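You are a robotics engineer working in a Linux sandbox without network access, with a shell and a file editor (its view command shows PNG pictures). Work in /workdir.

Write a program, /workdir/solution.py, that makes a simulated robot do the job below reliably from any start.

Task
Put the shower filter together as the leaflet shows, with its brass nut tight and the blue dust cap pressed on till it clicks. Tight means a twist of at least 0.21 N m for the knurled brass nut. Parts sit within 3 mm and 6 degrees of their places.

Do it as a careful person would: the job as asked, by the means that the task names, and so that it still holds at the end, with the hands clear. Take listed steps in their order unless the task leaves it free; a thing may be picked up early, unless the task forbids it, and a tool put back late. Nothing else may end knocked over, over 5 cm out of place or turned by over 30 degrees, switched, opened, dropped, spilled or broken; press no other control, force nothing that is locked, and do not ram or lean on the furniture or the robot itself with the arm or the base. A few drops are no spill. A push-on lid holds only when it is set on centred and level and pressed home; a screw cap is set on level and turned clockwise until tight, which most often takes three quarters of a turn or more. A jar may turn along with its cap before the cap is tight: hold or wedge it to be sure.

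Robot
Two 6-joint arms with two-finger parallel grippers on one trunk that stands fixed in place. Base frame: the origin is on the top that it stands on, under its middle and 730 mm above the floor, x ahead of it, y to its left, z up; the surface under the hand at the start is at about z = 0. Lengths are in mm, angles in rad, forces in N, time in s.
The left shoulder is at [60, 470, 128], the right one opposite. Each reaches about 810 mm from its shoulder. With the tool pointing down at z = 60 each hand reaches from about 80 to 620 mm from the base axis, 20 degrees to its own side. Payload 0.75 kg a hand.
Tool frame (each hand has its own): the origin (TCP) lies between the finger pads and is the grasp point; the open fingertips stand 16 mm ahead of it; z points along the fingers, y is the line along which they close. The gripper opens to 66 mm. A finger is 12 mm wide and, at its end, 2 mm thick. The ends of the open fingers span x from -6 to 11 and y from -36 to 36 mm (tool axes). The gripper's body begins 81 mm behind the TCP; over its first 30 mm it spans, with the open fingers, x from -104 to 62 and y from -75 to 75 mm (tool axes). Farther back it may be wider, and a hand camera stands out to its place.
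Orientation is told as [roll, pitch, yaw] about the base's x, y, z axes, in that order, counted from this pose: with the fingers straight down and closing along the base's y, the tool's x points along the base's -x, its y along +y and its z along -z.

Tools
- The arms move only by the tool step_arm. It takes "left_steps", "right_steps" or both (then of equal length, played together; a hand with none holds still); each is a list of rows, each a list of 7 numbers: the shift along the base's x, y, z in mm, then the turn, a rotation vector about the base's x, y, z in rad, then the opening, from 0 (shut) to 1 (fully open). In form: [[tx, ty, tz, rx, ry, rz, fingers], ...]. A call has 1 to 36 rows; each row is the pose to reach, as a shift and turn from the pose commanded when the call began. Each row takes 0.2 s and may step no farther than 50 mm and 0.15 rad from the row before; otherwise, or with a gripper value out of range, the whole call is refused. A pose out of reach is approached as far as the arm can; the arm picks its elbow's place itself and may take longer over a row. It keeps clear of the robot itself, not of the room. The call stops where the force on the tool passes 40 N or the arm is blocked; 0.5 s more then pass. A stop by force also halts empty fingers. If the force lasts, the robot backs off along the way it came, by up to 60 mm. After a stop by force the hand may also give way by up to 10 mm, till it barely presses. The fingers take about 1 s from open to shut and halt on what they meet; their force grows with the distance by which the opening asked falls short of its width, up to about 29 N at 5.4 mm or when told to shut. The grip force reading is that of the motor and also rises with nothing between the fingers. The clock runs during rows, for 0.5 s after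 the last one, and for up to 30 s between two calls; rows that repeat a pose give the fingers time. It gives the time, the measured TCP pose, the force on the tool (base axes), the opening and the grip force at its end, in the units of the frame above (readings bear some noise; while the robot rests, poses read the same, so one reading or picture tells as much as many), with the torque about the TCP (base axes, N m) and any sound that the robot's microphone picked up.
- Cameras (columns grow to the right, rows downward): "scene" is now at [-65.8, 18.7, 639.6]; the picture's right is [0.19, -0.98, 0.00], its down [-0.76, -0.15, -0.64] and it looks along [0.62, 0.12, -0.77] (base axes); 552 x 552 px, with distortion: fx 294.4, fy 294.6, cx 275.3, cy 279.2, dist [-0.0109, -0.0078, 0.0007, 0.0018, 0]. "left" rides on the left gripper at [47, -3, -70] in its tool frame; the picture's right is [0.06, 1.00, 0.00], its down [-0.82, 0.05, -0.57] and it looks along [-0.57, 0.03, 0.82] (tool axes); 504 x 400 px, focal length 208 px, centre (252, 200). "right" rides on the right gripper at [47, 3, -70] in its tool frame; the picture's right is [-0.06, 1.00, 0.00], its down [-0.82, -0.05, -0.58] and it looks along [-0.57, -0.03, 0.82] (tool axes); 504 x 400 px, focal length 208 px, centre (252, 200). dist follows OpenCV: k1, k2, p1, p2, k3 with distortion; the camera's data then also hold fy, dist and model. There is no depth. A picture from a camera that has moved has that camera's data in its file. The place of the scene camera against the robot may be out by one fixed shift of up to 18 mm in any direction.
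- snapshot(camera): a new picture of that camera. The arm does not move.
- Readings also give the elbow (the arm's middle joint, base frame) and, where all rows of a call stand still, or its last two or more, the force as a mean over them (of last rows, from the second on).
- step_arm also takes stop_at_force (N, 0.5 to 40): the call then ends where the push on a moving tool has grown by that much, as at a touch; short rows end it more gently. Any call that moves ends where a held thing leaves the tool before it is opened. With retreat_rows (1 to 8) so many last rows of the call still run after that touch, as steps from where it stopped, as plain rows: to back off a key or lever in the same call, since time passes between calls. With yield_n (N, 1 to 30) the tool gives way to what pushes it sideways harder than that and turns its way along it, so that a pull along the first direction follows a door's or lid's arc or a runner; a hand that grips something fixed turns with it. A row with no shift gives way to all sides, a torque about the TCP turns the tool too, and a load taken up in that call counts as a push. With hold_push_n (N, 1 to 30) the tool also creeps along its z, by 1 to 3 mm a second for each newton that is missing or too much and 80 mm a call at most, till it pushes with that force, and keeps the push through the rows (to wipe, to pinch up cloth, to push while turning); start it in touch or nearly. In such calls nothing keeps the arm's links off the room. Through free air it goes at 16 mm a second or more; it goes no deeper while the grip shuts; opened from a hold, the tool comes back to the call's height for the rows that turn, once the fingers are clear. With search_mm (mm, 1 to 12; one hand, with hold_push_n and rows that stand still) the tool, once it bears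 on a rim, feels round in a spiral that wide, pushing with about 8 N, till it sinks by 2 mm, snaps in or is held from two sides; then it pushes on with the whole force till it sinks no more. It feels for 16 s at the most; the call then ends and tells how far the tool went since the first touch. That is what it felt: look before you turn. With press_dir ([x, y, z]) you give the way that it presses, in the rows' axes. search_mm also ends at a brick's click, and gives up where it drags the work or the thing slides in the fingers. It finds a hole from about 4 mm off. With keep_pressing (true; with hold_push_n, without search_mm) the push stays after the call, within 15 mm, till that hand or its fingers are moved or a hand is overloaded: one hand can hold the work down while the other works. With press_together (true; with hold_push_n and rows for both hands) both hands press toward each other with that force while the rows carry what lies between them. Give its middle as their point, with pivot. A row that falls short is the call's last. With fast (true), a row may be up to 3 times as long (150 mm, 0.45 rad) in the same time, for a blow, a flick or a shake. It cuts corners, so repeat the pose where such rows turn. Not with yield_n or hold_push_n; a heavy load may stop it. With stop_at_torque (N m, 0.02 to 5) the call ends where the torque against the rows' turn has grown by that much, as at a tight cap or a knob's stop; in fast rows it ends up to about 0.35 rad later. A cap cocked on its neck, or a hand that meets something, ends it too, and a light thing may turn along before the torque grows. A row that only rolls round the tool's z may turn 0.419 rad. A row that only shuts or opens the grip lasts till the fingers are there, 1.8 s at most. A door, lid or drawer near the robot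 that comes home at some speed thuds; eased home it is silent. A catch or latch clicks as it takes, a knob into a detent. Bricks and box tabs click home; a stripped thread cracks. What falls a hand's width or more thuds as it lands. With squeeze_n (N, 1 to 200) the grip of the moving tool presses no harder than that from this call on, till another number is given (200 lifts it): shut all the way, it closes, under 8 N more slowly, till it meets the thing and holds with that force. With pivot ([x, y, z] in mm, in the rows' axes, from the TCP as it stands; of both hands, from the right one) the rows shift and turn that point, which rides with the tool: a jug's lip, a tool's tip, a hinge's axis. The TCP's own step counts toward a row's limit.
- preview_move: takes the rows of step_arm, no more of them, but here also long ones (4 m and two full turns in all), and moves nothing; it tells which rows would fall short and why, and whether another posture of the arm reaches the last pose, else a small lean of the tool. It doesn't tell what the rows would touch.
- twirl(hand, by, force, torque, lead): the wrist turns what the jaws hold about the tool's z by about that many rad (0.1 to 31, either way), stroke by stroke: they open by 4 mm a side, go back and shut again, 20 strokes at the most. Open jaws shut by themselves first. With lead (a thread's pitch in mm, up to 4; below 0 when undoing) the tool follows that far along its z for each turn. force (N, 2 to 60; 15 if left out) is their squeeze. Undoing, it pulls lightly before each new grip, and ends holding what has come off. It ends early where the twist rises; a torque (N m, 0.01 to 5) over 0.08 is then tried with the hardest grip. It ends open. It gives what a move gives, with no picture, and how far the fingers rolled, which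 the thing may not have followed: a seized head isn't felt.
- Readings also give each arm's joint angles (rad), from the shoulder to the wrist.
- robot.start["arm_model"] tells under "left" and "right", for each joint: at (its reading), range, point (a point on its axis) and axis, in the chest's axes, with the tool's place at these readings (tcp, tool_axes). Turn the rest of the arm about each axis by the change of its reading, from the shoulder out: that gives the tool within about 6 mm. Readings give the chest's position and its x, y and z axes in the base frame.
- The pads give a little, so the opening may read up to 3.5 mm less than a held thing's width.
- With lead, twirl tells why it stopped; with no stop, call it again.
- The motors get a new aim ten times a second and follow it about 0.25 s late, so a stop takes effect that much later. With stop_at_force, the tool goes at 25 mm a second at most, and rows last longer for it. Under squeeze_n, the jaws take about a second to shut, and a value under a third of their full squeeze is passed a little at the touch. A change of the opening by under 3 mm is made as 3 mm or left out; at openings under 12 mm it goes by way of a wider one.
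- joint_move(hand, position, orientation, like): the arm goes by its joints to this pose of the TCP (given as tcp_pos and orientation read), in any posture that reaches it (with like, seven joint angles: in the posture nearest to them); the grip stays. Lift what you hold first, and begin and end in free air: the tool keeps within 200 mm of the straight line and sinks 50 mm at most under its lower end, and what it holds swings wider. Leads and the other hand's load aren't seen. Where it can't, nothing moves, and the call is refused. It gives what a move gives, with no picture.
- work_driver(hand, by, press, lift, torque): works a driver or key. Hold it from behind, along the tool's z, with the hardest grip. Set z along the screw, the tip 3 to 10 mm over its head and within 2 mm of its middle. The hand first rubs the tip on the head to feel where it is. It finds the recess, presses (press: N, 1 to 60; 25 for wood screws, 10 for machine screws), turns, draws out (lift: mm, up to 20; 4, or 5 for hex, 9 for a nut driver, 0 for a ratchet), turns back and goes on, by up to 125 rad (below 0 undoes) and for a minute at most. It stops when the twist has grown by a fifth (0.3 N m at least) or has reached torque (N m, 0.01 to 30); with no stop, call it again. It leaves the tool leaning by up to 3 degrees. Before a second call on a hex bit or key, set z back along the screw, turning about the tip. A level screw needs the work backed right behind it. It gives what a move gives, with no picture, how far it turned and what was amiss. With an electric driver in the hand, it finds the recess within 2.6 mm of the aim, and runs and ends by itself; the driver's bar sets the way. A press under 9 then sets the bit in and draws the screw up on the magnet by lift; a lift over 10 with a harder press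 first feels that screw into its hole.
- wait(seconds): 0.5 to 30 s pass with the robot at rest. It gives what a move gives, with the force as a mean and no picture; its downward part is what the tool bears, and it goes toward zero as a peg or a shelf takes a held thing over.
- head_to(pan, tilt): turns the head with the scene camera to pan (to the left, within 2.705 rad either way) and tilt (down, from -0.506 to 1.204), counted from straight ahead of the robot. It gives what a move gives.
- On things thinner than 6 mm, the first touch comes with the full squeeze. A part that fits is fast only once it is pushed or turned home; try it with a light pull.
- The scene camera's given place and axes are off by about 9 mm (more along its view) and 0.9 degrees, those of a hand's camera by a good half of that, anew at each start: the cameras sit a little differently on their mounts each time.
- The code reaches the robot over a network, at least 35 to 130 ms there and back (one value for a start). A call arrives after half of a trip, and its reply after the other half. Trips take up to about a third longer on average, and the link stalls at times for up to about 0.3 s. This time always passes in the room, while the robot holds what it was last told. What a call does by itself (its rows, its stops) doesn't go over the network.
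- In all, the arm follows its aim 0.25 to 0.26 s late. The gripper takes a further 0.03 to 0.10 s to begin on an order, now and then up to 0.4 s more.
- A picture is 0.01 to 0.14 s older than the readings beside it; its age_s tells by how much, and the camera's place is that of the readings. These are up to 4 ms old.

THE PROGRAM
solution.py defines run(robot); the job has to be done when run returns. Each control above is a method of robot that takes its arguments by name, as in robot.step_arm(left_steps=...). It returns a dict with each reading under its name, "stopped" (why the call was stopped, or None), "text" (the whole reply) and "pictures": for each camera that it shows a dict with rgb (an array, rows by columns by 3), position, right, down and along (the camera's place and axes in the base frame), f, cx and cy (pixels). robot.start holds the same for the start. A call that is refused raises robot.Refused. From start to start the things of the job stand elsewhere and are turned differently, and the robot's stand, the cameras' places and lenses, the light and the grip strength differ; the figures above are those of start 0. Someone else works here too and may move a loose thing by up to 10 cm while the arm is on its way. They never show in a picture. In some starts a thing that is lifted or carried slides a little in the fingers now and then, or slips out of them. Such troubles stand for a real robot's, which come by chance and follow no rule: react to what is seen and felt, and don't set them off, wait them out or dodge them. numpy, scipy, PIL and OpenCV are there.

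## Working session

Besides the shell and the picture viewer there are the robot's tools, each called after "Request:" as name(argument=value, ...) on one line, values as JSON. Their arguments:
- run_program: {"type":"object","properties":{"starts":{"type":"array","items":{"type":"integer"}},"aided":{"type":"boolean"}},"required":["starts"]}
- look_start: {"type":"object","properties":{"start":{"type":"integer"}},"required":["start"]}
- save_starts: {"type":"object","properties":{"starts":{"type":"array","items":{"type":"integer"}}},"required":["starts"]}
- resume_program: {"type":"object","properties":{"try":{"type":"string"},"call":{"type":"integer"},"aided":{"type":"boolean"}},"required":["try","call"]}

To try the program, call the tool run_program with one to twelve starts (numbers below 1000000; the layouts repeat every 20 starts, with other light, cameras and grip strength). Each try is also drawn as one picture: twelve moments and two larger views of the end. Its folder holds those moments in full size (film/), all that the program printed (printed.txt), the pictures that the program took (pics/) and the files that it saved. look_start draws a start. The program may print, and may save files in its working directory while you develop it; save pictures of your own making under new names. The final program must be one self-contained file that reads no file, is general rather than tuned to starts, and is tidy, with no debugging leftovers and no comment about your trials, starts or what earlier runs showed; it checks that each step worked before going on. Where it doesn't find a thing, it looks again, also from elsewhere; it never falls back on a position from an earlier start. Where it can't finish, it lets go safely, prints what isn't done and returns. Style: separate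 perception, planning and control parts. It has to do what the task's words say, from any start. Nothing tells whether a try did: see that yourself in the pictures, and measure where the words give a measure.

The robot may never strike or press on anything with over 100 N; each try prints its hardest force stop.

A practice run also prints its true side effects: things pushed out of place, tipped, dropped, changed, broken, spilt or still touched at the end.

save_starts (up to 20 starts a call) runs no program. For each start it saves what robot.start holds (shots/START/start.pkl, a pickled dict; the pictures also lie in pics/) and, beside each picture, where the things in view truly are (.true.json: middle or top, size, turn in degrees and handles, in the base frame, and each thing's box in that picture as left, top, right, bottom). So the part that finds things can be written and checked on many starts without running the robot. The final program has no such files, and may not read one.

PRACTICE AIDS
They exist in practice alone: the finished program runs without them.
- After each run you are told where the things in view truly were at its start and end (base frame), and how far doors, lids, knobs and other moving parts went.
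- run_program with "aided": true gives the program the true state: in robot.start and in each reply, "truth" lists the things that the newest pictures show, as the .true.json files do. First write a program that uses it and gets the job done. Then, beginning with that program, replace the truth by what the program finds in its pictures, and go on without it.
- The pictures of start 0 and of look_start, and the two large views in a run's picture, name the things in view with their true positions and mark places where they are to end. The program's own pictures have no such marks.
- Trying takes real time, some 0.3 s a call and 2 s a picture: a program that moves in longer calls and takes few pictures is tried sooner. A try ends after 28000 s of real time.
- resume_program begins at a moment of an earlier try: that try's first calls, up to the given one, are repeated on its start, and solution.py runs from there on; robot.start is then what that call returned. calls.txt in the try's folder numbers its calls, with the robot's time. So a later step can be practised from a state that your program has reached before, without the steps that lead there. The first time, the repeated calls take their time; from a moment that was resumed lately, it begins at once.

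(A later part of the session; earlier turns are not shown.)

```bash
cd /workdir; cat src/c_*.py src/f_*.py
```

```text
# ----------------------------------------------------------------------------------------
# Model of the robot
# ----------------------------------------------------------------------------------------

SIDES = ("left", "right")
TOOL_DOWN = turned(Y, np.pi)
FULL_GAP = 66.0

UPPER_ARM = np.array([59.5, 0.0, 300.0])
FOREARM, WRIST_TO_TCP = 300.0, 199.7
JOINT_AXES = np.array([Z, Y, Y, Z, Y, Z])
LINKS = pose_of([0 * Z, 0 * Z, UPPER_ARM, 0 * Z, FOREARM * Z, 0 * Z, WRIST_TO_TCP * Z])
JOINT_LOW = np.array([-2.6, -1.5, 0.42, -2.6, 0.25, -2.9])
JOINT_HIGH = np.array([2.6, 1.15, 2.9, 2.6, 2.1, 2.9])


def link_poses(joints):
    """Poses of the six joints and of the tool, seen from the shoulder."""
    pose, poses = np.eye(4), []
    for index, axis in enumerate(JOINT_AXES):
        pose = pose @ LINKS[index] @ turned(axis, joints[..., index])
        poses.append(pose)
    return poses + [pose @ LINKS[-1]]


def joint_motions(joints):
    """The tool's pose, and the motion that each joint gives it, about the shoulder (6 x 6)."""
    *links, tool = link_poses(joints)
    columns = [adjoint(link)[:, 3:] @ axis for link, axis in zip(links, JOINT_AXES)]
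    return tool, np.array(columns).T


def joints_for(tool):
    """Joint angles, elbow up, for tool pose(s) seen from the shoulder; NaN if out of reach."""
    wrist = tool[..., :3, 3] - WRIST_TO_TCP * tool[..., :3, 2]
    span, upper = length(wrist), length(UPPER_ARM)
    crook = np.arctan2(UPPER_ARM[0], UPPER_ARM[2])
    with np.errstate(invalid="ignore"):
        bend = np.arccos((span ** 2 - upper ** 2 - FOREARM ** 2) / (2 * upper * FOREARM))
    swing = np.arctan2(wrist[..., 1], wrist[..., 0])
    lean = (np.arctan2(length(wrist[..., :2]), wrist[..., 2]) - crook
            - np.arctan2(FOREARM * np.sin(bend), upper + FOREARM * np.cos(bend)))
    elbow = bend + crook
    hand = turned(Y, -np.nan_to_num(lean + elbow)) @ turned(Z, -swing) @ tool
    return np.stack([swing, lean, elbow, np.arctan2(hand[..., 1, 2], hand[..., 0, 2]),
                     np.arccos(np.clip(hand[..., 2, 2], -1, 1)),
                     np.arctan2(hand[..., 2, 1], -hand[..., 2, 0])], -1)


def joint_room(joints):
    """Distance to the nearest joint limit or singular posture; negative outside."""
    room = np.minimum(joints - JOINT_LOW, JOINT_HIGH - joints).min(-1)
    return np.nan_to_num(room, nan=-1.0)


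def shoulder_pose(start, side):
    return pose_of(np.add(start["chest position"], start["arm_model"][side]["point"][1]))


def read_tool(reading, side):
    turn = Rotation.from_euler("xyz", reading[side + "_orientation"]).as_rotvec()
    return pose_of(reading[side + "_tcp_pos"], turn) @ TOOL_DOWN


def read_camera(picture):
    pose = pose_of(picture["position"])
    axes = np.column_stack([picture["right"], picture["down"], picture["along"]])
    pose[:3, :3] = Rotation.from_matrix(axes).as_matrix()
    return pose


class Fingers:
    """The two fingers at one opening, as a shape that the hand's camera can be set by."""
    colour, middle, bore, error = "black", np.eye(4), 0.0, np.array([0.2, 0.2, 0.2, 0.001, 0.001, 0.001])
    EDGES = np.array([[(6.2, -0.2, 14.8), (1.1, -0.2, 14.9)],
                      [(-0.6, 0.0, 14.3), (-22.0, 6.0, -43.2)],
                      [(11.4, 8.5, 3.0), (17.1, 21.5, -25.9)]])
    CORNERS = np.array([(8, -0.2, 15), (-0.6, -0.3, 17), (11, 7.6, 5), (18.2, 24, -31.4), (-26, 7, -54),
                        (26, 30, -50), (-26, 40, -54)])

    def __init__(self, gap):
        def both(points):
            return [(points + gap / 2 * Y) * [1, sign, 1] for sign in (1, -1)]
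        self.lines, self.corners = np.concatenate(both(self.EDGES)), both(self.CORNERS)
        rim = np.concatenate([np.linspace(*edge, 10) for edge in self.EDGES[1:]])
        inward = 3 * unit(self.EDGES[1:].mean((0, 1)) - rim)
        self.inner, self.outer = np.concatenate(both(rim + inward)), np.concatenate(both(rim - inward))

    def edges(self, eye, pixel):
        return tuple(map(np.concatenate, zip(*(sample_line(*line, 4 * pixel) for line in self.lines))))


def box_corners(*ranges):
    return np.array(list(itertools.product(*ranges)), float)


def rod_corners(radius, low, high):
    ring = radius * heading(np.arange(8) * np.pi / 4)
    return np.concatenate([ring + low * Z, ring + high * Z])


# Rough hulls of an arm, each with the index of the link that carries it (None: the shoulder).
ARM_HULLS = [(None, rod_corners(105, -128, -105)), (None, rod_corners(68, -128, 30)),
             (1, box_corners((-25, 25), (-45, 45), (0, 320))), (1, box_corners((0, 85), (-45, 45), (270, 330))),
             (2, box_corners((-28, 28), (-40, 40), (0, 320)))]
HAND_HULLS = [(6, box_corners((-28, 28), (-76, 76), (-108, -50))), (6, box_corners((-108, 0), (-26, 26), (-138, -92))),
              (6, box_corners((25, 66), (-18, 18), (-92, -56))), (6, box_corners((-42, 42), (-42, 42), (-215, -100)))]
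HEAD_POST = Solid(48, 0, 650)


def other_side(side):
    return SIDES[side == SIDES[0]]


# ----------------------------------------------------------------------------------------
# Control
# ----------------------------------------------------------------------------------------

GRIP_FORCE = 20


class Lag:
    """Learns by how much a command has to lead an arm's joints: a linear Kalman filter.

    The unknowns, six of each: the error in the pose that the robot is thought to aim at, and
    each joint's constant sag, its sag under gravity, and the half width of its friction.
    """

    MEAN = np.r_[np.zeros(6), np.array([0, 5, -5, 0, 0, 0, 0, -15, 10, 0, -10, 0, 3, 17, 8, 3, 3, 3]) * 1e-3]
    SIGMA = np.r_[3, 3, 7, 0, 0, 0, np.array([3, 12, 12, 6, 8, 4, 0, 20, 15, 10, 10, 0, 1.5, 5, 4, 1.5, 2, 2]) * 1e-3]
    DRIFT = np.array([1, 4, 4, 1.5, 3, 2]) * 1e-3

    def __init__(self):
        self.mean, self.covariance = self.MEAN.copy(), np.diag(self.SIGMA ** 2)

    @staticmethod
    def effects(joints, way):
        tool, motions = joint_motions(joints)
        at_tool, at_hand = (adjoint(pose_of(-point)) @ motions for point in place(tool, np.outer([0, -110], Z)))
        return np.hstack([np.linalg.inv(at_tool), np.eye(6), np.diag(-at_hand[2] / 400), np.diag(way)])

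    def lead(self, joints, way=np.zeros(6)):
        return self.effects(joints, way) @ self.mean

    def learn(self, joints, way, miss, travel):
        """Takes in how far the moving joints fell short; returns the correction of the aim."""
        self.covariance[6:12, 6:12] += np.diag(self.DRIFT ** 2 * min(travel, 1) + 3e-4 ** 2)
        effects = self.effects(joints, way)[way != 0]
        spread = effects @ self.covariance @ effects.T + 0.002 ** 2 * np.eye(len(effects))
        miss = miss[way != 0]
        spread *= max(1, miss @ np.linalg.solve(spread, miss) / 40)
        gain = self.covariance @ effects.T @ np.linalg.inv(spread)
        self.mean += gain @ miss
        self.covariance -= gain @ effects @ self.covariance
        error, self.mean[:6] = self.mean[:6].copy(), 0
        return error


class Arm:
    """Moves one arm by joint angles, making up for its sag and for its joints' friction."""

    JITTER = np.array([1.5, 2.5, 2.5, 1.5, 1.5, 1.5]) * 1e-3
    MAX_ROWS = 36

    def __init__(self, robot, world, side):
        self.robot, self.world, self.side = robot, world, side
        self.opening, self.reading, self.lag, self.sounds = 1.0, robot.start, Lag(), ""
        self.aim = shifted(TOOL_DOWN, np.add(robot.start[side + "_tcp_pos"], 4 * Z))

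    @property
    def joints(self):
        return self.world.joints(self.side)

    @property
    def tool(self):
        return self.world.tool(self.side)

    def send(self, rows, aim, **options):
        """Runs rows of shifts and turns; raises Trouble if they are cut short or the load is lost."""
        world, side, load = self.world, self.side, self.world.held[self.side]
        steps = [[*map(float, row), self.opening] for row in rows]
        try:
            self.reading = reading = self.robot.step_arm(**{side + "_steps": steps}, **options)
        except self.robot.Refused as refusal:
            raise Trouble(f"the {side} arm refused to move ({refusal})") from refusal
        world.note(reading)
        self.sounds += str(reading.get("heard", ""))
        self.aim = aim
        stop = reading["stopped"] or "out of reach" * ("out of reach" in reading["text"])
        if stop:
            self.rebase()
        if load and not SHAPES[load].fills(world.gaps[side]):
            world.release(side)
            raise Trouble(f"the {load} slipped out of the {side} hand")
        if stop:
            raise Trouble(f"the {side} arm was stopped ({stop})")

    def rebase(self):
        """The robot has changed its aim by itself: it now lies near the measured pose."""
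        self.aim = self.world.shoulders[self.side] @ link_poses(self.joints)[-1]
        self.lag.covariance[:6, :6] += np.diag([5, 5, 9, 0.02, 0.02, 0.02]) ** 2

    def play(self, commands):
        """Commands these joint angles in turn, with rows in between where a step is too long."""
        aims, goals = [], self.world.shoulders[self.side] @ link_poses(np.array(commands))[-1]
        for start, end in itertools.pairwise([self.aim, *goals]):
            motion = motion_between(start, end)
            count = int(max(length(motion[:3]) / 45, length(motion[3:]) / 0.148)) + 1
            aims += list(start @ moved(np.outer(np.arange(1, count + 1) / count, motion)))
        for first in range(0, len(aims), self.MAX_ROWS):
            batch = aims[first:first + self.MAX_ROWS]
            rows = [[*(aim - self.aim)[:3, 3], *turn_of(aim @ inverse(self.aim))] for aim in batch]
            self.send(rows, batch[-1])

    def follow(self, path, learn=True):
        """Runs through the joint angles, leading each joint by its friction, and ends at ease."""
        start, way, ways = self.joints, np.zeros(6), []
        for step in np.diff([start, *path], axis=0):
            way = np.where(abs(step) > 3e-4, np.sign(step), way)
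            ways.append(way)
        stations = [(start, 0.8 * ways[0]), *zip(path, ways), (path[-1], way), (path[-1], 0 * way)]
        self.play([joints + self.lag.lead(joints, way) for joints, way in stations])
        if learn:
            error = self.lag.learn(path[-1], way, path[-1] - self.joints, abs(path[-1] - start).max())
            self.aim = pose_of(self.aim[:3, 3] - error[:3], turn_of(pose_of(turn=-error[3:]) @ self.aim))

    def travel(self, waypoints):
        """Goes through the waypoints, straight in joint angles, easing in and out of each leg."""
        path = []
        for start, end in itertools.pairwise([self.joints, *waypoints]):
            tools = link_poses(np.linspace(start, end, 9))[-1]
            steps = np.array([motion_between(*pair) for pair in itertools.pairwise(tools)])
            count = int(8 * max(length(steps[:, :3]).max() / 26, length(steps[:, 3:]).max() / 0.1)) + 3
            pace = np.minimum(np.minimum(np.arange(count) + 1, count - np.arange(count)), 2)
            path += list(start + np.outer(np.cumsum(pace) / pace.sum(), end - start))
        self.follow(np.array(path))

    def line(self, tool, step=8.0, learn=True):
        """Goes straight to the pose, by that many mm a row."""
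        start = self.tool
        motion = motion_between(start, tool)
        count = int(max(length(motion[:3]) / step, length(motion[3:]) / 0.08)) + 1
        path = self.world.joints_at(self.side, start @ moved(np.outer(np.arange(1, count + 1) / count, motion)))
        if not (joint_room(path) > -0.2).all():
            raise Trouble(f"the {self.side} arm can't reach its goal")
        self.follow(path, learn)

    def roll(self, angle):
        """Turns the last joint to that angle."""
        count = int(abs(angle - self.joints[5]) / 0.14) + 1
        self.follow(np.linspace(self.joints, [*self.joints[:5], angle], count + 1)[1:], learn=False)

    def settle(self, goal, frame=np.eye(4), tolerance=(0.4, 0.4, 1.0, 0.015, 0.015, 0.04)):
        """Brings a frame that rides on the tool to the goal, with as few joints as will do."""
        weights = 1 / np.array(tolerance)
        subsets = np.array(list(itertools.product([0, 1], repeat=6))[1:])
        for attempt in range(7):
            error = motion_between(goal, self.tool @ frame) * weights
            if error @ error < (1.5 if attempt < 3 else 3):
                break
            flange, motions = joint_motions(self.joints + self.world.belief.values[self.side, "joints"])
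            effects = weights[:, None] * (adjoint(inverse(flange @ frame)) @ motions) * subsets[:, None]
            steps = -np.linalg.pinv(effects) @ error
            cost = (length(error + np.einsum("kij,kj->ki", effects, steps)) ** 2
                    + ((effects * self.JITTER) ** 2).sum((1, 2)))
            step = steps[cost.argmin()]
            self.follow([self.joints + step * min(1, 0.06 / abs(step).max())])

    def grip(self, gap, force=GRIP_FORCE):
        """Opens or shuts the fingers."""
        self.opening = gap / FULL_GAP
        self.send(np.zeros((2, 6)), self.aim, squeeze_n=force)

    def press(self, force, keep=False):
        """Pushes straight down on what the fingertips touch; with keep, until the arm next moves."""
        self.send(np.zeros((12, 6)), self.aim, hold_push_n=force, press_dir=[0, 0, -1], keep_pressing=keep)
        self.rebase()

    @property
    def twist(self):
        """The torque, in N m, against a clockwise turn of the tool that points down."""
        return self.reading[self.side + "_torque"][2]
```

```bash
cd /workdir; sed -n 1,330p src/d_*.py
```

```text
# ----------------------------------------------------------------------------------------
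# Perception
# ----------------------------------------------------------------------------------------

class View:
    """One picture, freed of distortion, with maps of its edges and colours."""

    DIRECTIONS = 8

    def __init__(self, picture):
        self.rgb, self.focal = picture["rgb"], picture["f"]
        self.centre = np.array([picture["cx"], picture["cy"]]) - 0.5
        if "dist" in picture:
            lens = np.array([[self.focal, 0, self.centre[0]], [0, picture["fy"], self.centre[1]], [0, 0, 1]])
            square = lens.copy()
            square[1, 1] = self.focal
            self.rgb = cv2.undistort(self.rgb, lens, np.array(picture["dist"]), None, square)
        self.smooth = cv2.GaussianBlur(self.rgb.astype(np.float32), (0, 0), 0.6)
        self.size = np.array(self.rgb.shape[1::-1])
        self.open = np.zeros(self.rgb.shape[:2], np.uint8)
        self.open[4:-4, 4:-4] = 1
        self.likeness = {}

    def project(self, points):
        """Pixels of points given in the camera's frame; far outside for those behind it."""
        return points[..., :2] * (self.focal / np.maximum(points[..., 2:], 1e-3)) + self.centre

    def read(self, image, points, *layer):
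        pixels = np.rint(np.clip(self.project(points), 0, self.size - 1)).astype(int)
        return image[(*layer, pixels[..., 1], pixels[..., 0])]

    def cover(self, corners, margin):
        """Leaves out what the hull of these corners hides."""
        points = np.linspace(corners[:, None], corners[None], 8).reshape(-1, 3)
        pixels = self.project(points[points[:, 2] > 8])
        if len(pixels):
            hull = cv2.convexHull(np.rint(pixels).astype(np.int32))
            cv2.fillConvexPoly(self.open, hull, 0)
            cv2.polylines(self.open, [hull], True, 0, 2 * margin + 1)

    def table_colour(self, points):
        """Colour of the wood among these points of the table, or None if too little shows."""
        colours = np.log(self.read(self.smooth, points[self.read(self.open, points) > 0]) + 6)
        wood = colours[colours[:, 0] - colours[:, 2] > 0.2]
        return np.median(wood, axis=0) if len(wood) > 60 else None

    def develop(self, table):
        """Works out the maps, with the table's colour as the measure of light and cast."""
        red, green, blue = np.moveaxis(np.log(self.smooth + 6) - table.astype(np.float32), -1, 0)
        self.tones = np.stack([(red + green + blue) / 3, red - green, green - blue], -1)
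        self.wood = self.density("table") + self.density("board")
        self.levels = self.smooth * np.float32(100 / np.exp(table.mean()))
        soft = cv2.GaussianBlur(self.levels, (0, 0), 0.7)
        across, down = (cv2.Sobel(soft, cv2.CV_32F, *order, scale=1 / 8) for order in ((1, 0), (0, 1)))
        xx, xy, yy = ((a * b).sum(-1) for a, b in ((across, across), (across, down), (down, down)))
        normals = heading(np.arange(self.DIRECTIONS) * np.pi / self.DIRECTIONS).astype(np.float32)
        steep = np.sqrt([abs(c * c * xx + 2 * c * s * xy + s * s * yy) for c, s, _ in normals])
        self.edge = (steep - np.roll(steep, self.DIRECTIONS // 2, 0)) / (steep.max(0) + 5) * self.open

    def density(self, colour):
        return sum(np.exp(-0.5 * (((self.tones - np.float32(mean)) / np.float32(spread)) ** 2).sum(-1))
                   / np.float32(np.prod(spread)) for mean, spread in COLOURS[colour])

    def like(self, colour):
        """For each pixel, the chance that it shows that colour rather than wood."""
        if colour not in self.likeness:
            own = self.density(colour)
            rest = self.density("table") if colour == "board" else self.wood
            self.likeness[colour] = own / (own + rest + 5) * self.open
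        return self.likeness[colour]

    def nearest_edges(self, pixels, normals, reach):
        """How far along each normal the most fitting edge lies, in pixels, and its strength."""
        steps = np.arange(-reach - 1, reach + 1.01, 0.5)
        profile = 0
        for aside in (-1, 0, 1):
            at = (pixels + aside * normals[:, ::-1] * [1, -1])[:, None] + steps[:, None] * normals[:, None]
            profile = profile + cv2.remap(self.levels, at.astype(np.float32), None, cv2.INTER_CUBIC) / 3
        slope = length(profile[:, 2:] - profile[:, :-2])
        before, here, after, steps = slope[:, :-2], slope[:, 1:-1], slope[:, 2:], steps[2:-2]
        merit = ((here >= before) & (here >= after)) * np.sqrt(here) * np.exp(-1.4 * (steps / reach) ** 2)
        best = np.arange(len(pixels)), merit.argmax(1)
        bend = np.minimum(before[best] - 2 * here[best] + after[best], -1e-6)
        found = merit[best] > 0
        return steps[best[1]] + found * 0.25 * (before[best] - after[best]) / bend, found * here[best]


class Match:
    """One guess at a shape's pose, seen from the camera, and how well the picture bears it out."""

    def __init__(self, expected, covariance, unlikely=0.0, premise=None):
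        self.expected, self.covariance, self.unlikely, self.premise = expected, covariance, unlikely, premise
        self.pose, self.spread = expected, 1.3 * np.linalg.cholesky(covariance)
        self.score = 0.0        # edges and colour together
        self.colour = 0.0       # share of the shape that shows its colour
        self.support = 0.0      # share of its edges that lie on edges of the picture
        self.information = None

    def pin(self, middle, slack):
        """Confines the search to within slack of the line of sight to the shape's middle."""
        ray = unit(inverse(self.pose @ middle)[:3, 3])
        across = (np.eye(3) - np.outer(ray, ray)) @ adjoint(inverse(middle))[:3] / slack
        self.spread = np.linalg.cholesky(np.linalg.inv(np.linalg.inv(self.covariance) + across.T @ across))

    @property
    def surprise(self):
        """Distance from the expected pose, in sigmas."""
        motion = motion_between(self.expected, self.pose)
        return np.sqrt(motion @ np.linalg.solve(self.covariance, motion))

    @property
    def worth(self):
        return self.score + 0.5 * self.support - 0.01 * self.surprise ** 2 - self.unlikely


class Matcher:
    """Finds the pose of one shape in one picture.

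    Others and riders, (pose, shape) each, may hide it; the riders' poses are in its own frame.
    """

    def __init__(self, view, shape, others=(), riders=()):
        self.view, self.shape, self.others, self.riders = view, shape, others, riders

    def visible(self, points, pose):
        """Which of the shape's own points show when it has that pose."""
        points = place(pose, points)
        seen = self.view.read(self.view.open, points) > 0
        for where, shape in [*self.others, *((pose @ seat, shape) for seat, shape in self.riders)]:
            back = inverse(where)
            seen &= ~shape.hides(place(back, points), back[:3, 3], 1.0)
        return seen

    def edges(self, pose):
        pixel = length((pose @ self.shape.middle)[:3, 3]) / self.view.focal
        return self.shape.edges(inverse(pose)[:3, 3], pixel)

    def shares_in_view(self, pose):
        """The shares of the shape's edges and of its body that show."""
        edges = self.visible(self.edges(pose)[0], pose)
        return edges.sum() / max(len(edges), 1), self.visible(self.shape.inner, pose).mean()

    def outline(self, pose):
        """The edge points that show at this pose, and their normals in the picture."""
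        points, directions = self.edges(pose)
        seen = self.visible(points, pose)
        points, directions = points[seen], directions[seen]
        run = self.view.project(place(pose, points + 0.01 * directions)) - self.view.project(place(pose, points))
        return points, unit(run[:, ::-1] * [1, -1])

    def colour_scores(self, poses, inner, outer):
        like = self.view.like(self.shape.colour)
        inside, outside = (self.view.read(like, place(poses, cloud)).sum(-1) / max(len(cloud), 8)
                           for cloud in (inner, outer))
        return inside, inside - outside

    def bore_score(self, pose, tries):
        """For a shape that is open at the bottom alone: is the end in view dark inside as it should be?"""
        eye = inverse(pose @ self.shape.middle)[:3, 3]
        ring = heading(np.arange(8) * np.pi / 4)
        inside, wall = (self.view.read(self.view.tones[..., 0],
                                       place(tries, ring * radius + (eye[2] > 0) * self.shape.height * Z)).mean(-1)
                        for radius in (0.4 * self.shape.bore, (self.shape.bore + self.shape.radius) / 2))
        facing = np.clip(2.5 * unit(eye)[2], -1, 1)
        return -0.3 * np.clip(facing * (wall - inside - 0.22) / 0.15, 0, 1)

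    def rate(self, match, tries):
        """Moves the match to the best of the tried poses, all of them close to it."""
        pose = match.pose
        points, normals = self.outline(pose)
        layer = np.rint(np.arctan2(normals[:, 1], normals[:, 0]) / np.pi * View.DIRECTIONS).astype(int)
        thin = slice(None, None, len(points) // 120 + 1)
        edges = self.view.read(self.view.edge, place(tries, points[thin]), layer[thin] % View.DIRECTIONS)
        clouds = (cloud[self.visible(cloud, pose)] for cloud in (self.shape.inner, self.shape.outer))
        inside, contrast = self.colour_scores(tries, *clouds)
        scores = edges.sum(-1) / max(edges.shape[-1], 12) + 0.5 * contrast
        if self.shape.bore:
            scores += self.bore_score(pose, tries)
        best = scores.argmax()
        match.pose, match.score, match.colour = tries[best], scores[best], inside[best]

    def refine(self, match):
        """Fits the edges to a fraction of a pixel, weighed against what was expected."""
        prior = np.linalg.inv(match.covariance)
        for reach in (3, 3, 2, 2, 2, 2):
            points, normals = self.outline(match.pose)
            if len(points) < 8:
                match.score = match.support = 0.0
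                return
            seen = place(match.pose, points)
            pixels = self.view.project(seen)
            offsets, strength = self.view.nearest_edges(pixels, normals, reach)
            pull = np.c_[normals, -(normals * seen[:, :2]).sum(1) / seen[:, 2]] * self.view.focal / seen[:, 2:]
            pull = pull @ match.pose[:3, :3]
            swelling = np.sign((normals * (pixels - pixels.mean(0))).sum(1))
            effect = np.c_[pull, np.cross(points, pull), swelling]
            weights = np.clip(strength / 8, 0, 1) ** 2 / (1 + (offsets / (0.25 * reach)) ** 2) ** 2
            weights *= min(1, 30 / len(points)) / 0.35 ** 2
            normal, moment = (effect.T * weights) @ effect, effect.T @ (weights * offsets)
            coupling = normal[:6, 6] / (normal[6, 6] + 1 / 0.25 ** 2)
            match.information = normal[:6, :6] - np.outer(coupling, normal[6, :6])
            moment = moment[:6] - coupling * moment[6] - prior @ motion_between(match.expected, match.pose)
            match.pose = match.pose @ moved(np.linalg.solve(match.information + prior, moment))
        match.support = np.mean(np.clip(strength / 5, 0, 1) * np.exp(-(offsets / 1.0) ** 2))
        self.rate(match, match.pose[None])

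    def best(self, matches):
        """Searches at random round each match, ever narrower and dropping the worst, then refines."""
        matches = list(matches)
        for stage in range(6):
            count = 1200 if stage == 0 and len(matches) < 4 else 300
            for match in matches:
                motions = RANDOM.normal(size=(count, 6)) @ match.spread.T * 0.6 ** stage
                motions[0] = 0
                self.rate(match, match.pose @ moved(motions))
            matches.sort(key=lambda match: -match.worth)
            del matches[max(4, len(matches) // 2):]
        for match in matches:
            self.refine(match)
        return max(matches, key=lambda match: match.worth)


class Belief:
    """A tree of poses with one joint Gaussian over their errors: a Kalman filter.

    An entry is a pose in its parent's frame, or the offsets of an arm's six joints.
    """

    def __init__(self):
        self.covariance = np.zeros((0, 0))
        self.slots, self.values, self.parents, self.joints = {}, {}, {}, {}

    def declare(self, key, value, sigma, parent=None, about=np.eye(4)):
        """Starts an entry anew; sigma is in its own axes, for turns about the given frame."""
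        if key not in self.slots:
            self.slots[key] = slice(len(self.covariance), len(self.covariance) + 6)
            self.covariance = np.pad(self.covariance, (0, 6))
        self.values[key], self.parents[key] = value, parent
        self.forget(key, 0, sigma, about)

    def forget(self, key, kept, sigma, about=np.eye(4)):
        """Scales an entry's error by kept and adds a new, independent one."""
        slot, root = self.slots[key], adjoint(about) * sigma
        self.covariance[slot] *= kept
        self.covariance[:, slot] *= kept
        self.covariance[slot, slot] += root @ root.T

    def chain(self, key):
        """The entry's pose in the base frame, and how all the errors move it."""
        if key is None:
            return np.eye(4), np.zeros((6, len(self.covariance)))
        pose, effect = self.chain(self.parents[key])
        if key in self.joints:
            tool, motions = joint_motions(self.joints[key] + self.values[key])
            effect[:, self.slots[key]] += adjoint(pose) @ motions
            return pose @ tool, effect
        pose = pose @ self.values[key]
        effect[:, self.slots[key]] += adjoint(pose)
        return pose, effect

    def pose(self, key):
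        return self.chain(key)[0]

    def relative(self, observer, key, error):
        """The entry as the observer should see it: pose, effect of the errors, covariance."""
        (eye, eye_effect), (pose, effect) = self.chain(observer), self.chain(key)
        effect = adjoint(inverse(pose)) @ (effect - eye_effect)
        return inverse(eye) @ pose, effect, effect @ self.covariance @ effect.T + np.diag(error) ** 2

    def correct(self, observer, key, error, seen, information):
        """Takes in a fit that has already been weighed against the expected pose."""
        expected, effect, covariance = self.relative(observer, key, error)
        gain = self.covariance @ effect.T @ np.linalg.inv(covariance)
        change = gain @ motion_between(expected, seen)
        gained = covariance - np.linalg.inv(np.linalg.inv(covariance) + information)
        self.covariance -= gain @ gained @ gain.T
        self.covariance = (self.covariance + self.covariance.T) / 2
        for entry, slot in self.slots.items():
            value = self.values[entry]
            self.values[entry] = value + change[slot] if entry in self.joints else value @ moved(change[slot])


PLAY = np.array([0.35, 0.35, 0.35, 0.0012, 0.0012, 0.0012])


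def table_grid(step):
    """Places on the table where things may stand."""
    return box_corners(np.arange(20, 680, step), np.arange(-640, 641, step), [0])


FLAT = [30, 30, 0.3, 0.002, 0.002, 0.1]
PROPPED = [30, 30, 2, 0.07, 0.07, 0.2]
LOOSE = [30, 30, 3, 0.15, 0.15, 0.2]
SHOVED = [7, 7, 0.3, 0.003, 0.003, 0.15]
GRIPPED = np.array([2, 1.2, 2, 0.04, 0.08, 0.04])
SLID = [4, 0.5, 4, 0.03, 0.25, 0.03]


def upright_poses(shape):
    """The shape standing on the origin: on its foot and, if that differs, on its head."""
    return [np.eye(4)] + [pose_of(shape.height * Z, np.pi * X)] * (not shape.two_ended)


def lying_poses(shape):
    hinges = heading(np.arange(6 if shape.two_ended else 12) * np.pi / 6)
    return list(pose_of((shape.radius + 3) * Z, np.pi / 2 * hinges) @ inverse(shape.middle))


def propped(shape, outside, outward):
    """The shape with one side on a board, its centre that far outside the board's edge."""
    tilts = np.linspace(np.arcsin(BOARD_HEIGHT / 2 / shape.radius), 0.7, 40)
    reached = BOARD_HEIGHT / np.tan(tilts) - shape.radius * np.cos(tilts) + shape.height / 2 * np.sin(tilts)
    tilt = tilts[np.argmin(abs(reached - outside) + 10 * tilts)]
    return pose_of(shape.radius * np.sin(tilt) * Z, tilt * np.cross(Z, outward))


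def usual_poses(name):
    """Poses at the origin that between them cover the thing's look from afar."""
    shape = SHAPES[name]
    if name == LEAFLET:
        leaning = turned(Y, LEAFLET_LEAN - np.pi / 2) @ pose_of(shape.radius * X)
        return list(turned(Z, np.arange(-0.4, 0.41, 0.1)) @ leaning)
    if not shape.round:
        return list(turned(Z, np.arange(6) * np.pi / 12))
    return [pose_of(BOARD_HEIGHT / 2 * Z)] + lying_poses(shape) * (name == SLEEVE)


class World:
```

```bash
cd /workdir; sed -n 331,660p src/d_*.py
```

```text
    """Where the arms, the cameras and the things truly are, as learnt from pictures."""

    def __init__(self, robot):
        self.robot, self.belief = robot, Belief()
        self.located = set()    # things whose place is known
        self.studied = set()    # of those, the ones that a hand's camera has made out in full
        self.held = dict.fromkeys(SIDES)
        self.at_post = set()    # parts that were last let go on the post
        self.stack = []         # of those, the ones that were seen to sit there
        self.shoulders, self.gaps, self.table_colours = {}, {}, {}
        start, declare = robot.start, self.belief.declare
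        for side in SIDES:
            self.shoulders[side] = shoulder_pose(start, side)
            mount = inverse(read_tool(start, side)) @ read_camera(start["pictures"][side])
            declare((side, "shoulder"), self.shoulders[side], [3, 3, 3, 0.006, 0.006, 0.004])
            declare((side, "joints"), np.zeros(6), [0.015, 0.01, 0.01, 0.04, 0.03, 0.04], (side, "shoulder"))
            declare((side, "tool"), np.eye(4), PLAY, (side, "joints"))
            declare(side, mount, [6, 6, 7, 0.01, 0.01, 0.01], (side, "tool"))
            self.belief.joints[side, "joints"] = joints_for(inverse(self.shoulders[side]) @ read_tool(start, side))
        declare("head", read_camera(start["pictures"]["scene"]), 0)
        declare("scene", np.eye(4), [12, 12, 14, 0.015, 0.015, 0.015], "head")
        self.note(start)

    # The arms

    def note(self, reading):
        """Takes in the arms' readings. An arm's play changes as it travels."""
        for side in SIDES:
            joints, play = joints_for(inverse(self.shoulders[side]) @ read_tool(reading, side)), (side, "tool")
            kept = np.exp(-abs(joints - self.joints(side)).sum() / 0.6)
            self.belief.joints[side, "joints"], self.gaps[side] = joints, reading[side + "_finger_gap"]
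            self.belief.values[play] = moved(kept * motion_between(np.eye(4), self.belief.values[play]))
            self.belief.forget(play, kept, PLAY * np.sqrt(1 - kept ** 2))

    def joints(self, side):
        return self.belief.joints[side, "joints"]

    def tool(self, side):
        return self.belief.pose((side, "tool"))

    def links_at(self, side, joints):
        """True poses of the links and the tool at these joint readings."""
        values = self.belief.values
        *links, tool = (values[side, "shoulder"] @ link for link in link_poses(joints + values[side, "joints"]))
        return [*links, tool @ values[side, "tool"]]

    def joints_at(self, side, tool):
        """Joint readings at which the tool truly has that pose."""
        values = self.belief.values
        flange = inverse(values[side, "shoulder"]) @ tool @ inverse(values[side, "tool"])
        return joints_for(flange) - values[side, "joints"]

    # The things

    def pose(self, name):
        return self.belief.pose(name)

    def centre(self, name):
        return SHAPES[name].centre(self.pose(name))

    def neighbours(self, name):
        """The other located things, without those that ride on this one."""
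        return self.located - {name, *(self.stack if name == BASE else ())}

    def on_post(self, frame, height):
        """The pose on the post's axis at that height, turned about it like the frame."""
        base = self.pose(BASE)
        way = (inverse(base) @ frame)[:2, 0]
        return base @ pose_of(height * Z, np.arctan2(way[1], way[0]) * Z)

    def from_post(self, name):
        """The middle of a part's underside, in the base's frame."""
        return (inverse(self.pose(BASE)) @ self.pose(name))[:3, 3]

    def nearest_step(self, point):
        """How far a point lies outside the nearest board or foot plate, and in what direction."""
        steps = [(np.inf, X)]
        for name in self.located & {BASE, *BOARDS}:
            pose = self.pose(name)
            local = place(inverse(pose), point)[0] * [1, 1, 0]
            beyond = abs(local) - SHAPES[name].radius
            outward = np.maximum(beyond, 0) if beyond.max() > 0 else 1.0 * (beyond == beyond[:2].max())
            steps.append((length(outward) if beyond.max() > 0 else beyond.max(),
                          pose[:3, :3] @ unit(outward * np.sign(local))))
        return min(steps, key=lambda step: step[0])

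    def put(self, name, pose, sigma, parent=None):
        """Takes the thing to be at that pose, riding on the parent, within sigma in the parent's axes."""
        pose = inverse(self.belief.pose(parent)) @ pose
        self.belief.declare(name, pose, sigma, parent, SHAPES[name].pivot(pose))
        self.located.add(name)

    def loosen(self, name, sigma):
        """Allows for the thing having moved by about sigma, in its parent's axes."""
        self.belief.forget(name, 1, sigma, SHAPES[name].pivot(self.belief.values[name]))

    def lose(self, name):
        self.located.discard(name)
        self.studied.discard(name)
        if name in self.stack:
            self.stack.remove(name)

    def sides_near(self, name):
        """The hands, an empty one first, and of two empty ones the one whose shoulder is nearer."""
        return sorted(SIDES, key=lambda side: (self.held[side] is not None,
                                               length(self.shoulders[side][:3, 3] - self.centre(name))))

    # What the hands carry

    def holder(self, name):
        return next((side for side in SIDES if self.held[side] == name), None)

    def grip(self, name):
        """The pose of the tool that carries the part, in the part's frame."""
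        return inverse(self.belief.values[name])

    def take(self, name, side, pose):
        self.put(name, pose, GRIPPED, (side, "tool"))
        self.held[side] = name

    def release(self, side):
        """The part leaves the hand; where it comes to rest remains to be seen."""
        name, self.held[side] = self.held[side], None
        if length(self.from_post(name)[:2]) < 15:
            self.at_post.add(name)
        self.put(name, self.pose(name), LOOSE)
        self.lose(name)

    # Pictures

    def turn_head(self, pan, tilt):
        self.robot.head_to(pan=pan, tilt=tilt)
        self.belief.forget("scene", 1, [5, 5, 5, 0.004, 0.004, 0.004])

    def snapshot(self, camera):
        return Sight(self, camera, self.robot.snapshot(camera=camera)["pictures"][camera])


class Sight:
    """One picture set against the world, to find things in it and to correct the world by."""

    def __init__(self, world, camera, picture):
        self.world, self.belief, self.camera, self.view = world, world.belief, camera, View(picture)
        if camera == "scene":
            self.belief.values["head"] = read_camera(picture)
        bare = self.view.open.copy()
        self.cover_robot()
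        table = self.view.table_colour(place(self.from_base(), self.bare_table()))
        if table is not None:
            world.table_colours[camera] = table
        self.view.open, covered = bare, self.view.open
        self.view.develop(world.table_colours.get(camera, np.log([140, 102, 74])))
        self.bare, self.view.open = bare, covered

    def from_base(self):
        return inverse(self.belief.pose(self.camera))

    def cover_robot(self):
        world, from_base = self.world, self.from_base()
        for side in SIDES:
            links = world.links_at(side, world.joints(side))
            for link, corners in ARM_HULLS + HAND_HULLS * (side != self.camera):
                pose = world.shoulders[side] if link is None else links[link]
                self.view.cover(place(from_base @ pose, corners), 4)
            for corners in Fingers(world.gaps[side]).corners:
                self.view.cover(place(from_base @ links[-1], corners), 4)
        if self.camera == "scene":
            self.view.cover(place(from_base, rod_corners(HEAD_POST.radius, 0, 60)), 4)

    def bare_table(self):
        points = table_grid(12)
        for name in self.world.located:
            points = points[SHAPES[name].distance(place(inverse(self.world.pose(name)), points)) > 12]
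        return points

    def matcher(self, name):
        from_base = self.from_base()
        others = [(from_base @ self.world.pose(other), SHAPES[other])
                  for other in self.world.neighbours(name) - set(BOARDS)]
        riders = [(self.belief.values[part], SHAPES[part]) for part in self.world.stack if name == BASE]
        return Matcher(self.view, SHAPES[name], others, riders)

    def expect(self, key, shape, *more):
        expected, _, covariance = self.belief.relative(self.camera, key, shape.error)
        return Match(expected, covariance, *more)

    def accept(self, key, shape, match):
        self.belief.correct(self.camera, key, shape.error, match.pose, match.information)

    def set_camera(self):
        """Learns from the fingers' edges how the hand's camera sits on its mount."""
        key, fingers = (self.camera, "tool"), Fingers(self.world.gaps[self.camera])
        self.view.open, covered = self.bare, self.view.open
        match = Matcher(self.view, fingers).best(self.expect(key, fingers) for _ in range(3))
        self.view.open = covered
        if match.support > 0.6:
            self.accept(key, fingers, match)

    def track(self, name, slack):
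        """Looks for a located thing at its place or, less readily, within slack of it.

        Tells True if it is there, False if it is gone, and None if the picture doesn't say.
        """
        matcher, shape, pose = self.matcher(name), SHAPES[name], self.world.pose(name)
        edge_share, body_share = matcher.shares_in_view(self.from_base() @ pose)
        if edge_share < 0.3:
            return None
        matches = [self.expect(name, shape) for _ in range(2)]
        if slack is not None:
            root = adjoint(shape.pivot(self.belief.values[name])) * slack
            matches += [Match(matches[0].expected, matches[0].covariance + root @ root.T, 0.08, slack)
                        for _ in range(3)]
        match = matcher.best(matches)
        if match.support < (0.55 if match.colour > 0.25 else 0.7) or match.surprise > 5:
            return False if body_share > 0.6 and match.colour < 0.25 else None
        if match.premise is not None:
            self.world.loosen(name, match.premise)
        self.accept(name, shape, match)
        return True

    def candidates(self, name, matcher, near, reach):
        """The places, best first, where the picture shows the thing's colour in its size."""
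        shape, from_base = SHAPES[name], self.from_base()
        spots = table_grid(np.clip(shape.radius / 4, 3, 12))
        if near is not None:
            spots = spots[length((spots - near)[:, :2]) < reach]
        spots = spots[Matcher(self.view, shape, matcher.others).visible(spots + shape.middle[:3, 3], from_base)]
        for other in self.world.neighbours(name):
            if (other in BOARDS) == (name in BOARDS):
                points = place(inverse(self.world.pose(other)), spots + (22 if other == BASE else 8) * Z)
                spots = spots[SHAPES[other].distance(points) > 0.4 * shape.radius]
        poses = np.concatenate([shifted(pose, spots) for pose in usual_poses(name)])
        thin = slice(None, None, 2)
        _, scores = matcher.colour_scores(from_base @ poses, shape.inner[thin], shape.outer[thin])
        middles, found = shape.centre(poses), []
        while len(found) < 3 and len(scores) and scores.max() > 0.12:
            found.append(poses[scores.argmax()])
            scores[length(middles - middles[scores.argmax()]) < 1.5 * shape.radius] = 0
        return found

    def in_line(self, pose, shape, point):
        """The pose shifted level until the shape's centre is on the line of sight to the point."""
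        centre, ray = shape.centre(pose), point - self.belief.pose(self.camera)[:3, 3]
        return shifted(pose, point + ray * (centre[2] - point[2]) / ray[2] - centre)

    def rests(self, name, candidate):
        """How a thing at about that place may rest: (pose, sigma, how unlikely that is) each."""
        shape, spot = SHAPES[name], SHAPES[name].centre(candidate)
        if not shape.round:
            return [(candidate, FLAT, 0)]
        if self.camera == "scene":
            return [(self.in_line(pose, shape, spot), PROPPED, 0) for pose in usual_poses(name)]
        outside, outward = self.world.nearest_step(spot)
        rests = [(pose, LOOSE, 0.05) for pose in lying_poses(shape)]
        for flipped, pose in enumerate(upright_poses(shape)):
            ways = [(pose, FLAT, 0.15 * (outside < shape.radius - 8)),
                    (shifted(pose, BOARD_HEIGHT * Z), FLAT, 0.15 * (outside > 8))]
            if -4 < outside < 1.3 * shape.radius + 6:
                ways += [(propped(shape, outside, outward) @ pose, PROPPED, 0.03)] * 2
            ways += [(pose_of(6 * Z, 0.3 * hinge) @ pose, LOOSE, 0.2) for hinge in heading(np.arange(5) * 0.4 * np.pi)]
            rests += [(pose, sigma, unlikely + 0.03 * flipped) for pose, sigma, unlikely in ways]
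        return [(self.in_line(pose, shape, spot), *more) for pose, *more in rests]

    def find(self, name, near=None, reach=0.0):
        """Seeks the thing anew, anywhere or within reach of a place; tells whether it was found."""
        shape, matcher, matches = SHAPES[name], self.matcher(name), []
        candidates = self.candidates(name, matcher, near, reach)
        if name in self.world.located and shape.round:
            candidates = candidates[:2] + [self.world.pose(name)]
        for candidate in candidates:
            for pose, sigma, unlikely in self.rests(name, candidate):
                self.belief.declare("guess", pose, sigma, about=shape.pivot(pose))
                matches.append(self.expect("guess", shape, unlikely, (pose, sigma)))
                matches[-1].pin(shape.middle, np.clip(0.25 * shape.radius, 3, 10))
        if not matches:
            return False
        match = matcher.best(matches)
        if match.worth < 0.65 or match.colour < 0.2 and match.support < 0.7:
            return False
        pose, sigma = match.premise
        if shape.round and length(match.pose[:3, 3]) > 220:
            sigma = np.maximum(sigma, [0, 0, 4, 0.1, 0.1, 0])
        self.world.put(name, pose, sigma)
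        match.expected, _, match.covariance = self.belief.relative(self.camera, name, shape.error)
        matcher.refine(match)
        self.accept(name, shape, match)
        if self.camera != "scene":
            self.world.studied.add(name)
        return True

    def find_on_post(self, name):
        """Seeks the part on the post, from its seat upward; tells whether it was found."""
        world = self.world
        world.lose(name)
        self.review()
        for height in np.arange(SEATS[name], POST_HEIGHT + 12, 12):
            world.put(name, world.pose(BASE) @ pose_of(height * Z), [0.5, 0.5, 4, 0.015, 0.015, 0], BASE)
            if self.track(name, None):
                world.stack.append(name)
                world.studied.add(name)
                return True
        world.lose(name)
        return False

    def review(self, anew=None, slack=None):
        """Checks the things near the camera against the world; returns those that it made out.

        The thing named by anew is sought afresh; slack tells how far others may have moved.
        """
        world, seen = self.world, set()
        slack = {BASE: SHOVED, world.held[self.camera]: SLID, **(slack or {})}
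        for name in [name for name in SHAPES if name in {anew, *world.located} - {*world.stack[:-2]}]:
            shape, spot, pose = SHAPES[name], world.centre(name), self.from_base() @ world.pose(name)
            distance, found = length(shape.centre(pose)), None
            if name == anew:
                found = False
            elif name in world.studied or not shape.round:
                found = self.track(name, slack.get(name)) if distance < 400 or name == LEAFLET else None
            elif distance < 330 and self.matcher(name).shares_in_view(pose)[1] > 0.9:
                found = False
            if found is False and name not in world.stack and not world.holder(name):
                found = self.find(name, spot, 130)
                if not found and name in SEATS:
                    world.lose(name)
            if found:
                seen.add(name)
                world.studied.add(name)
        return seen
```

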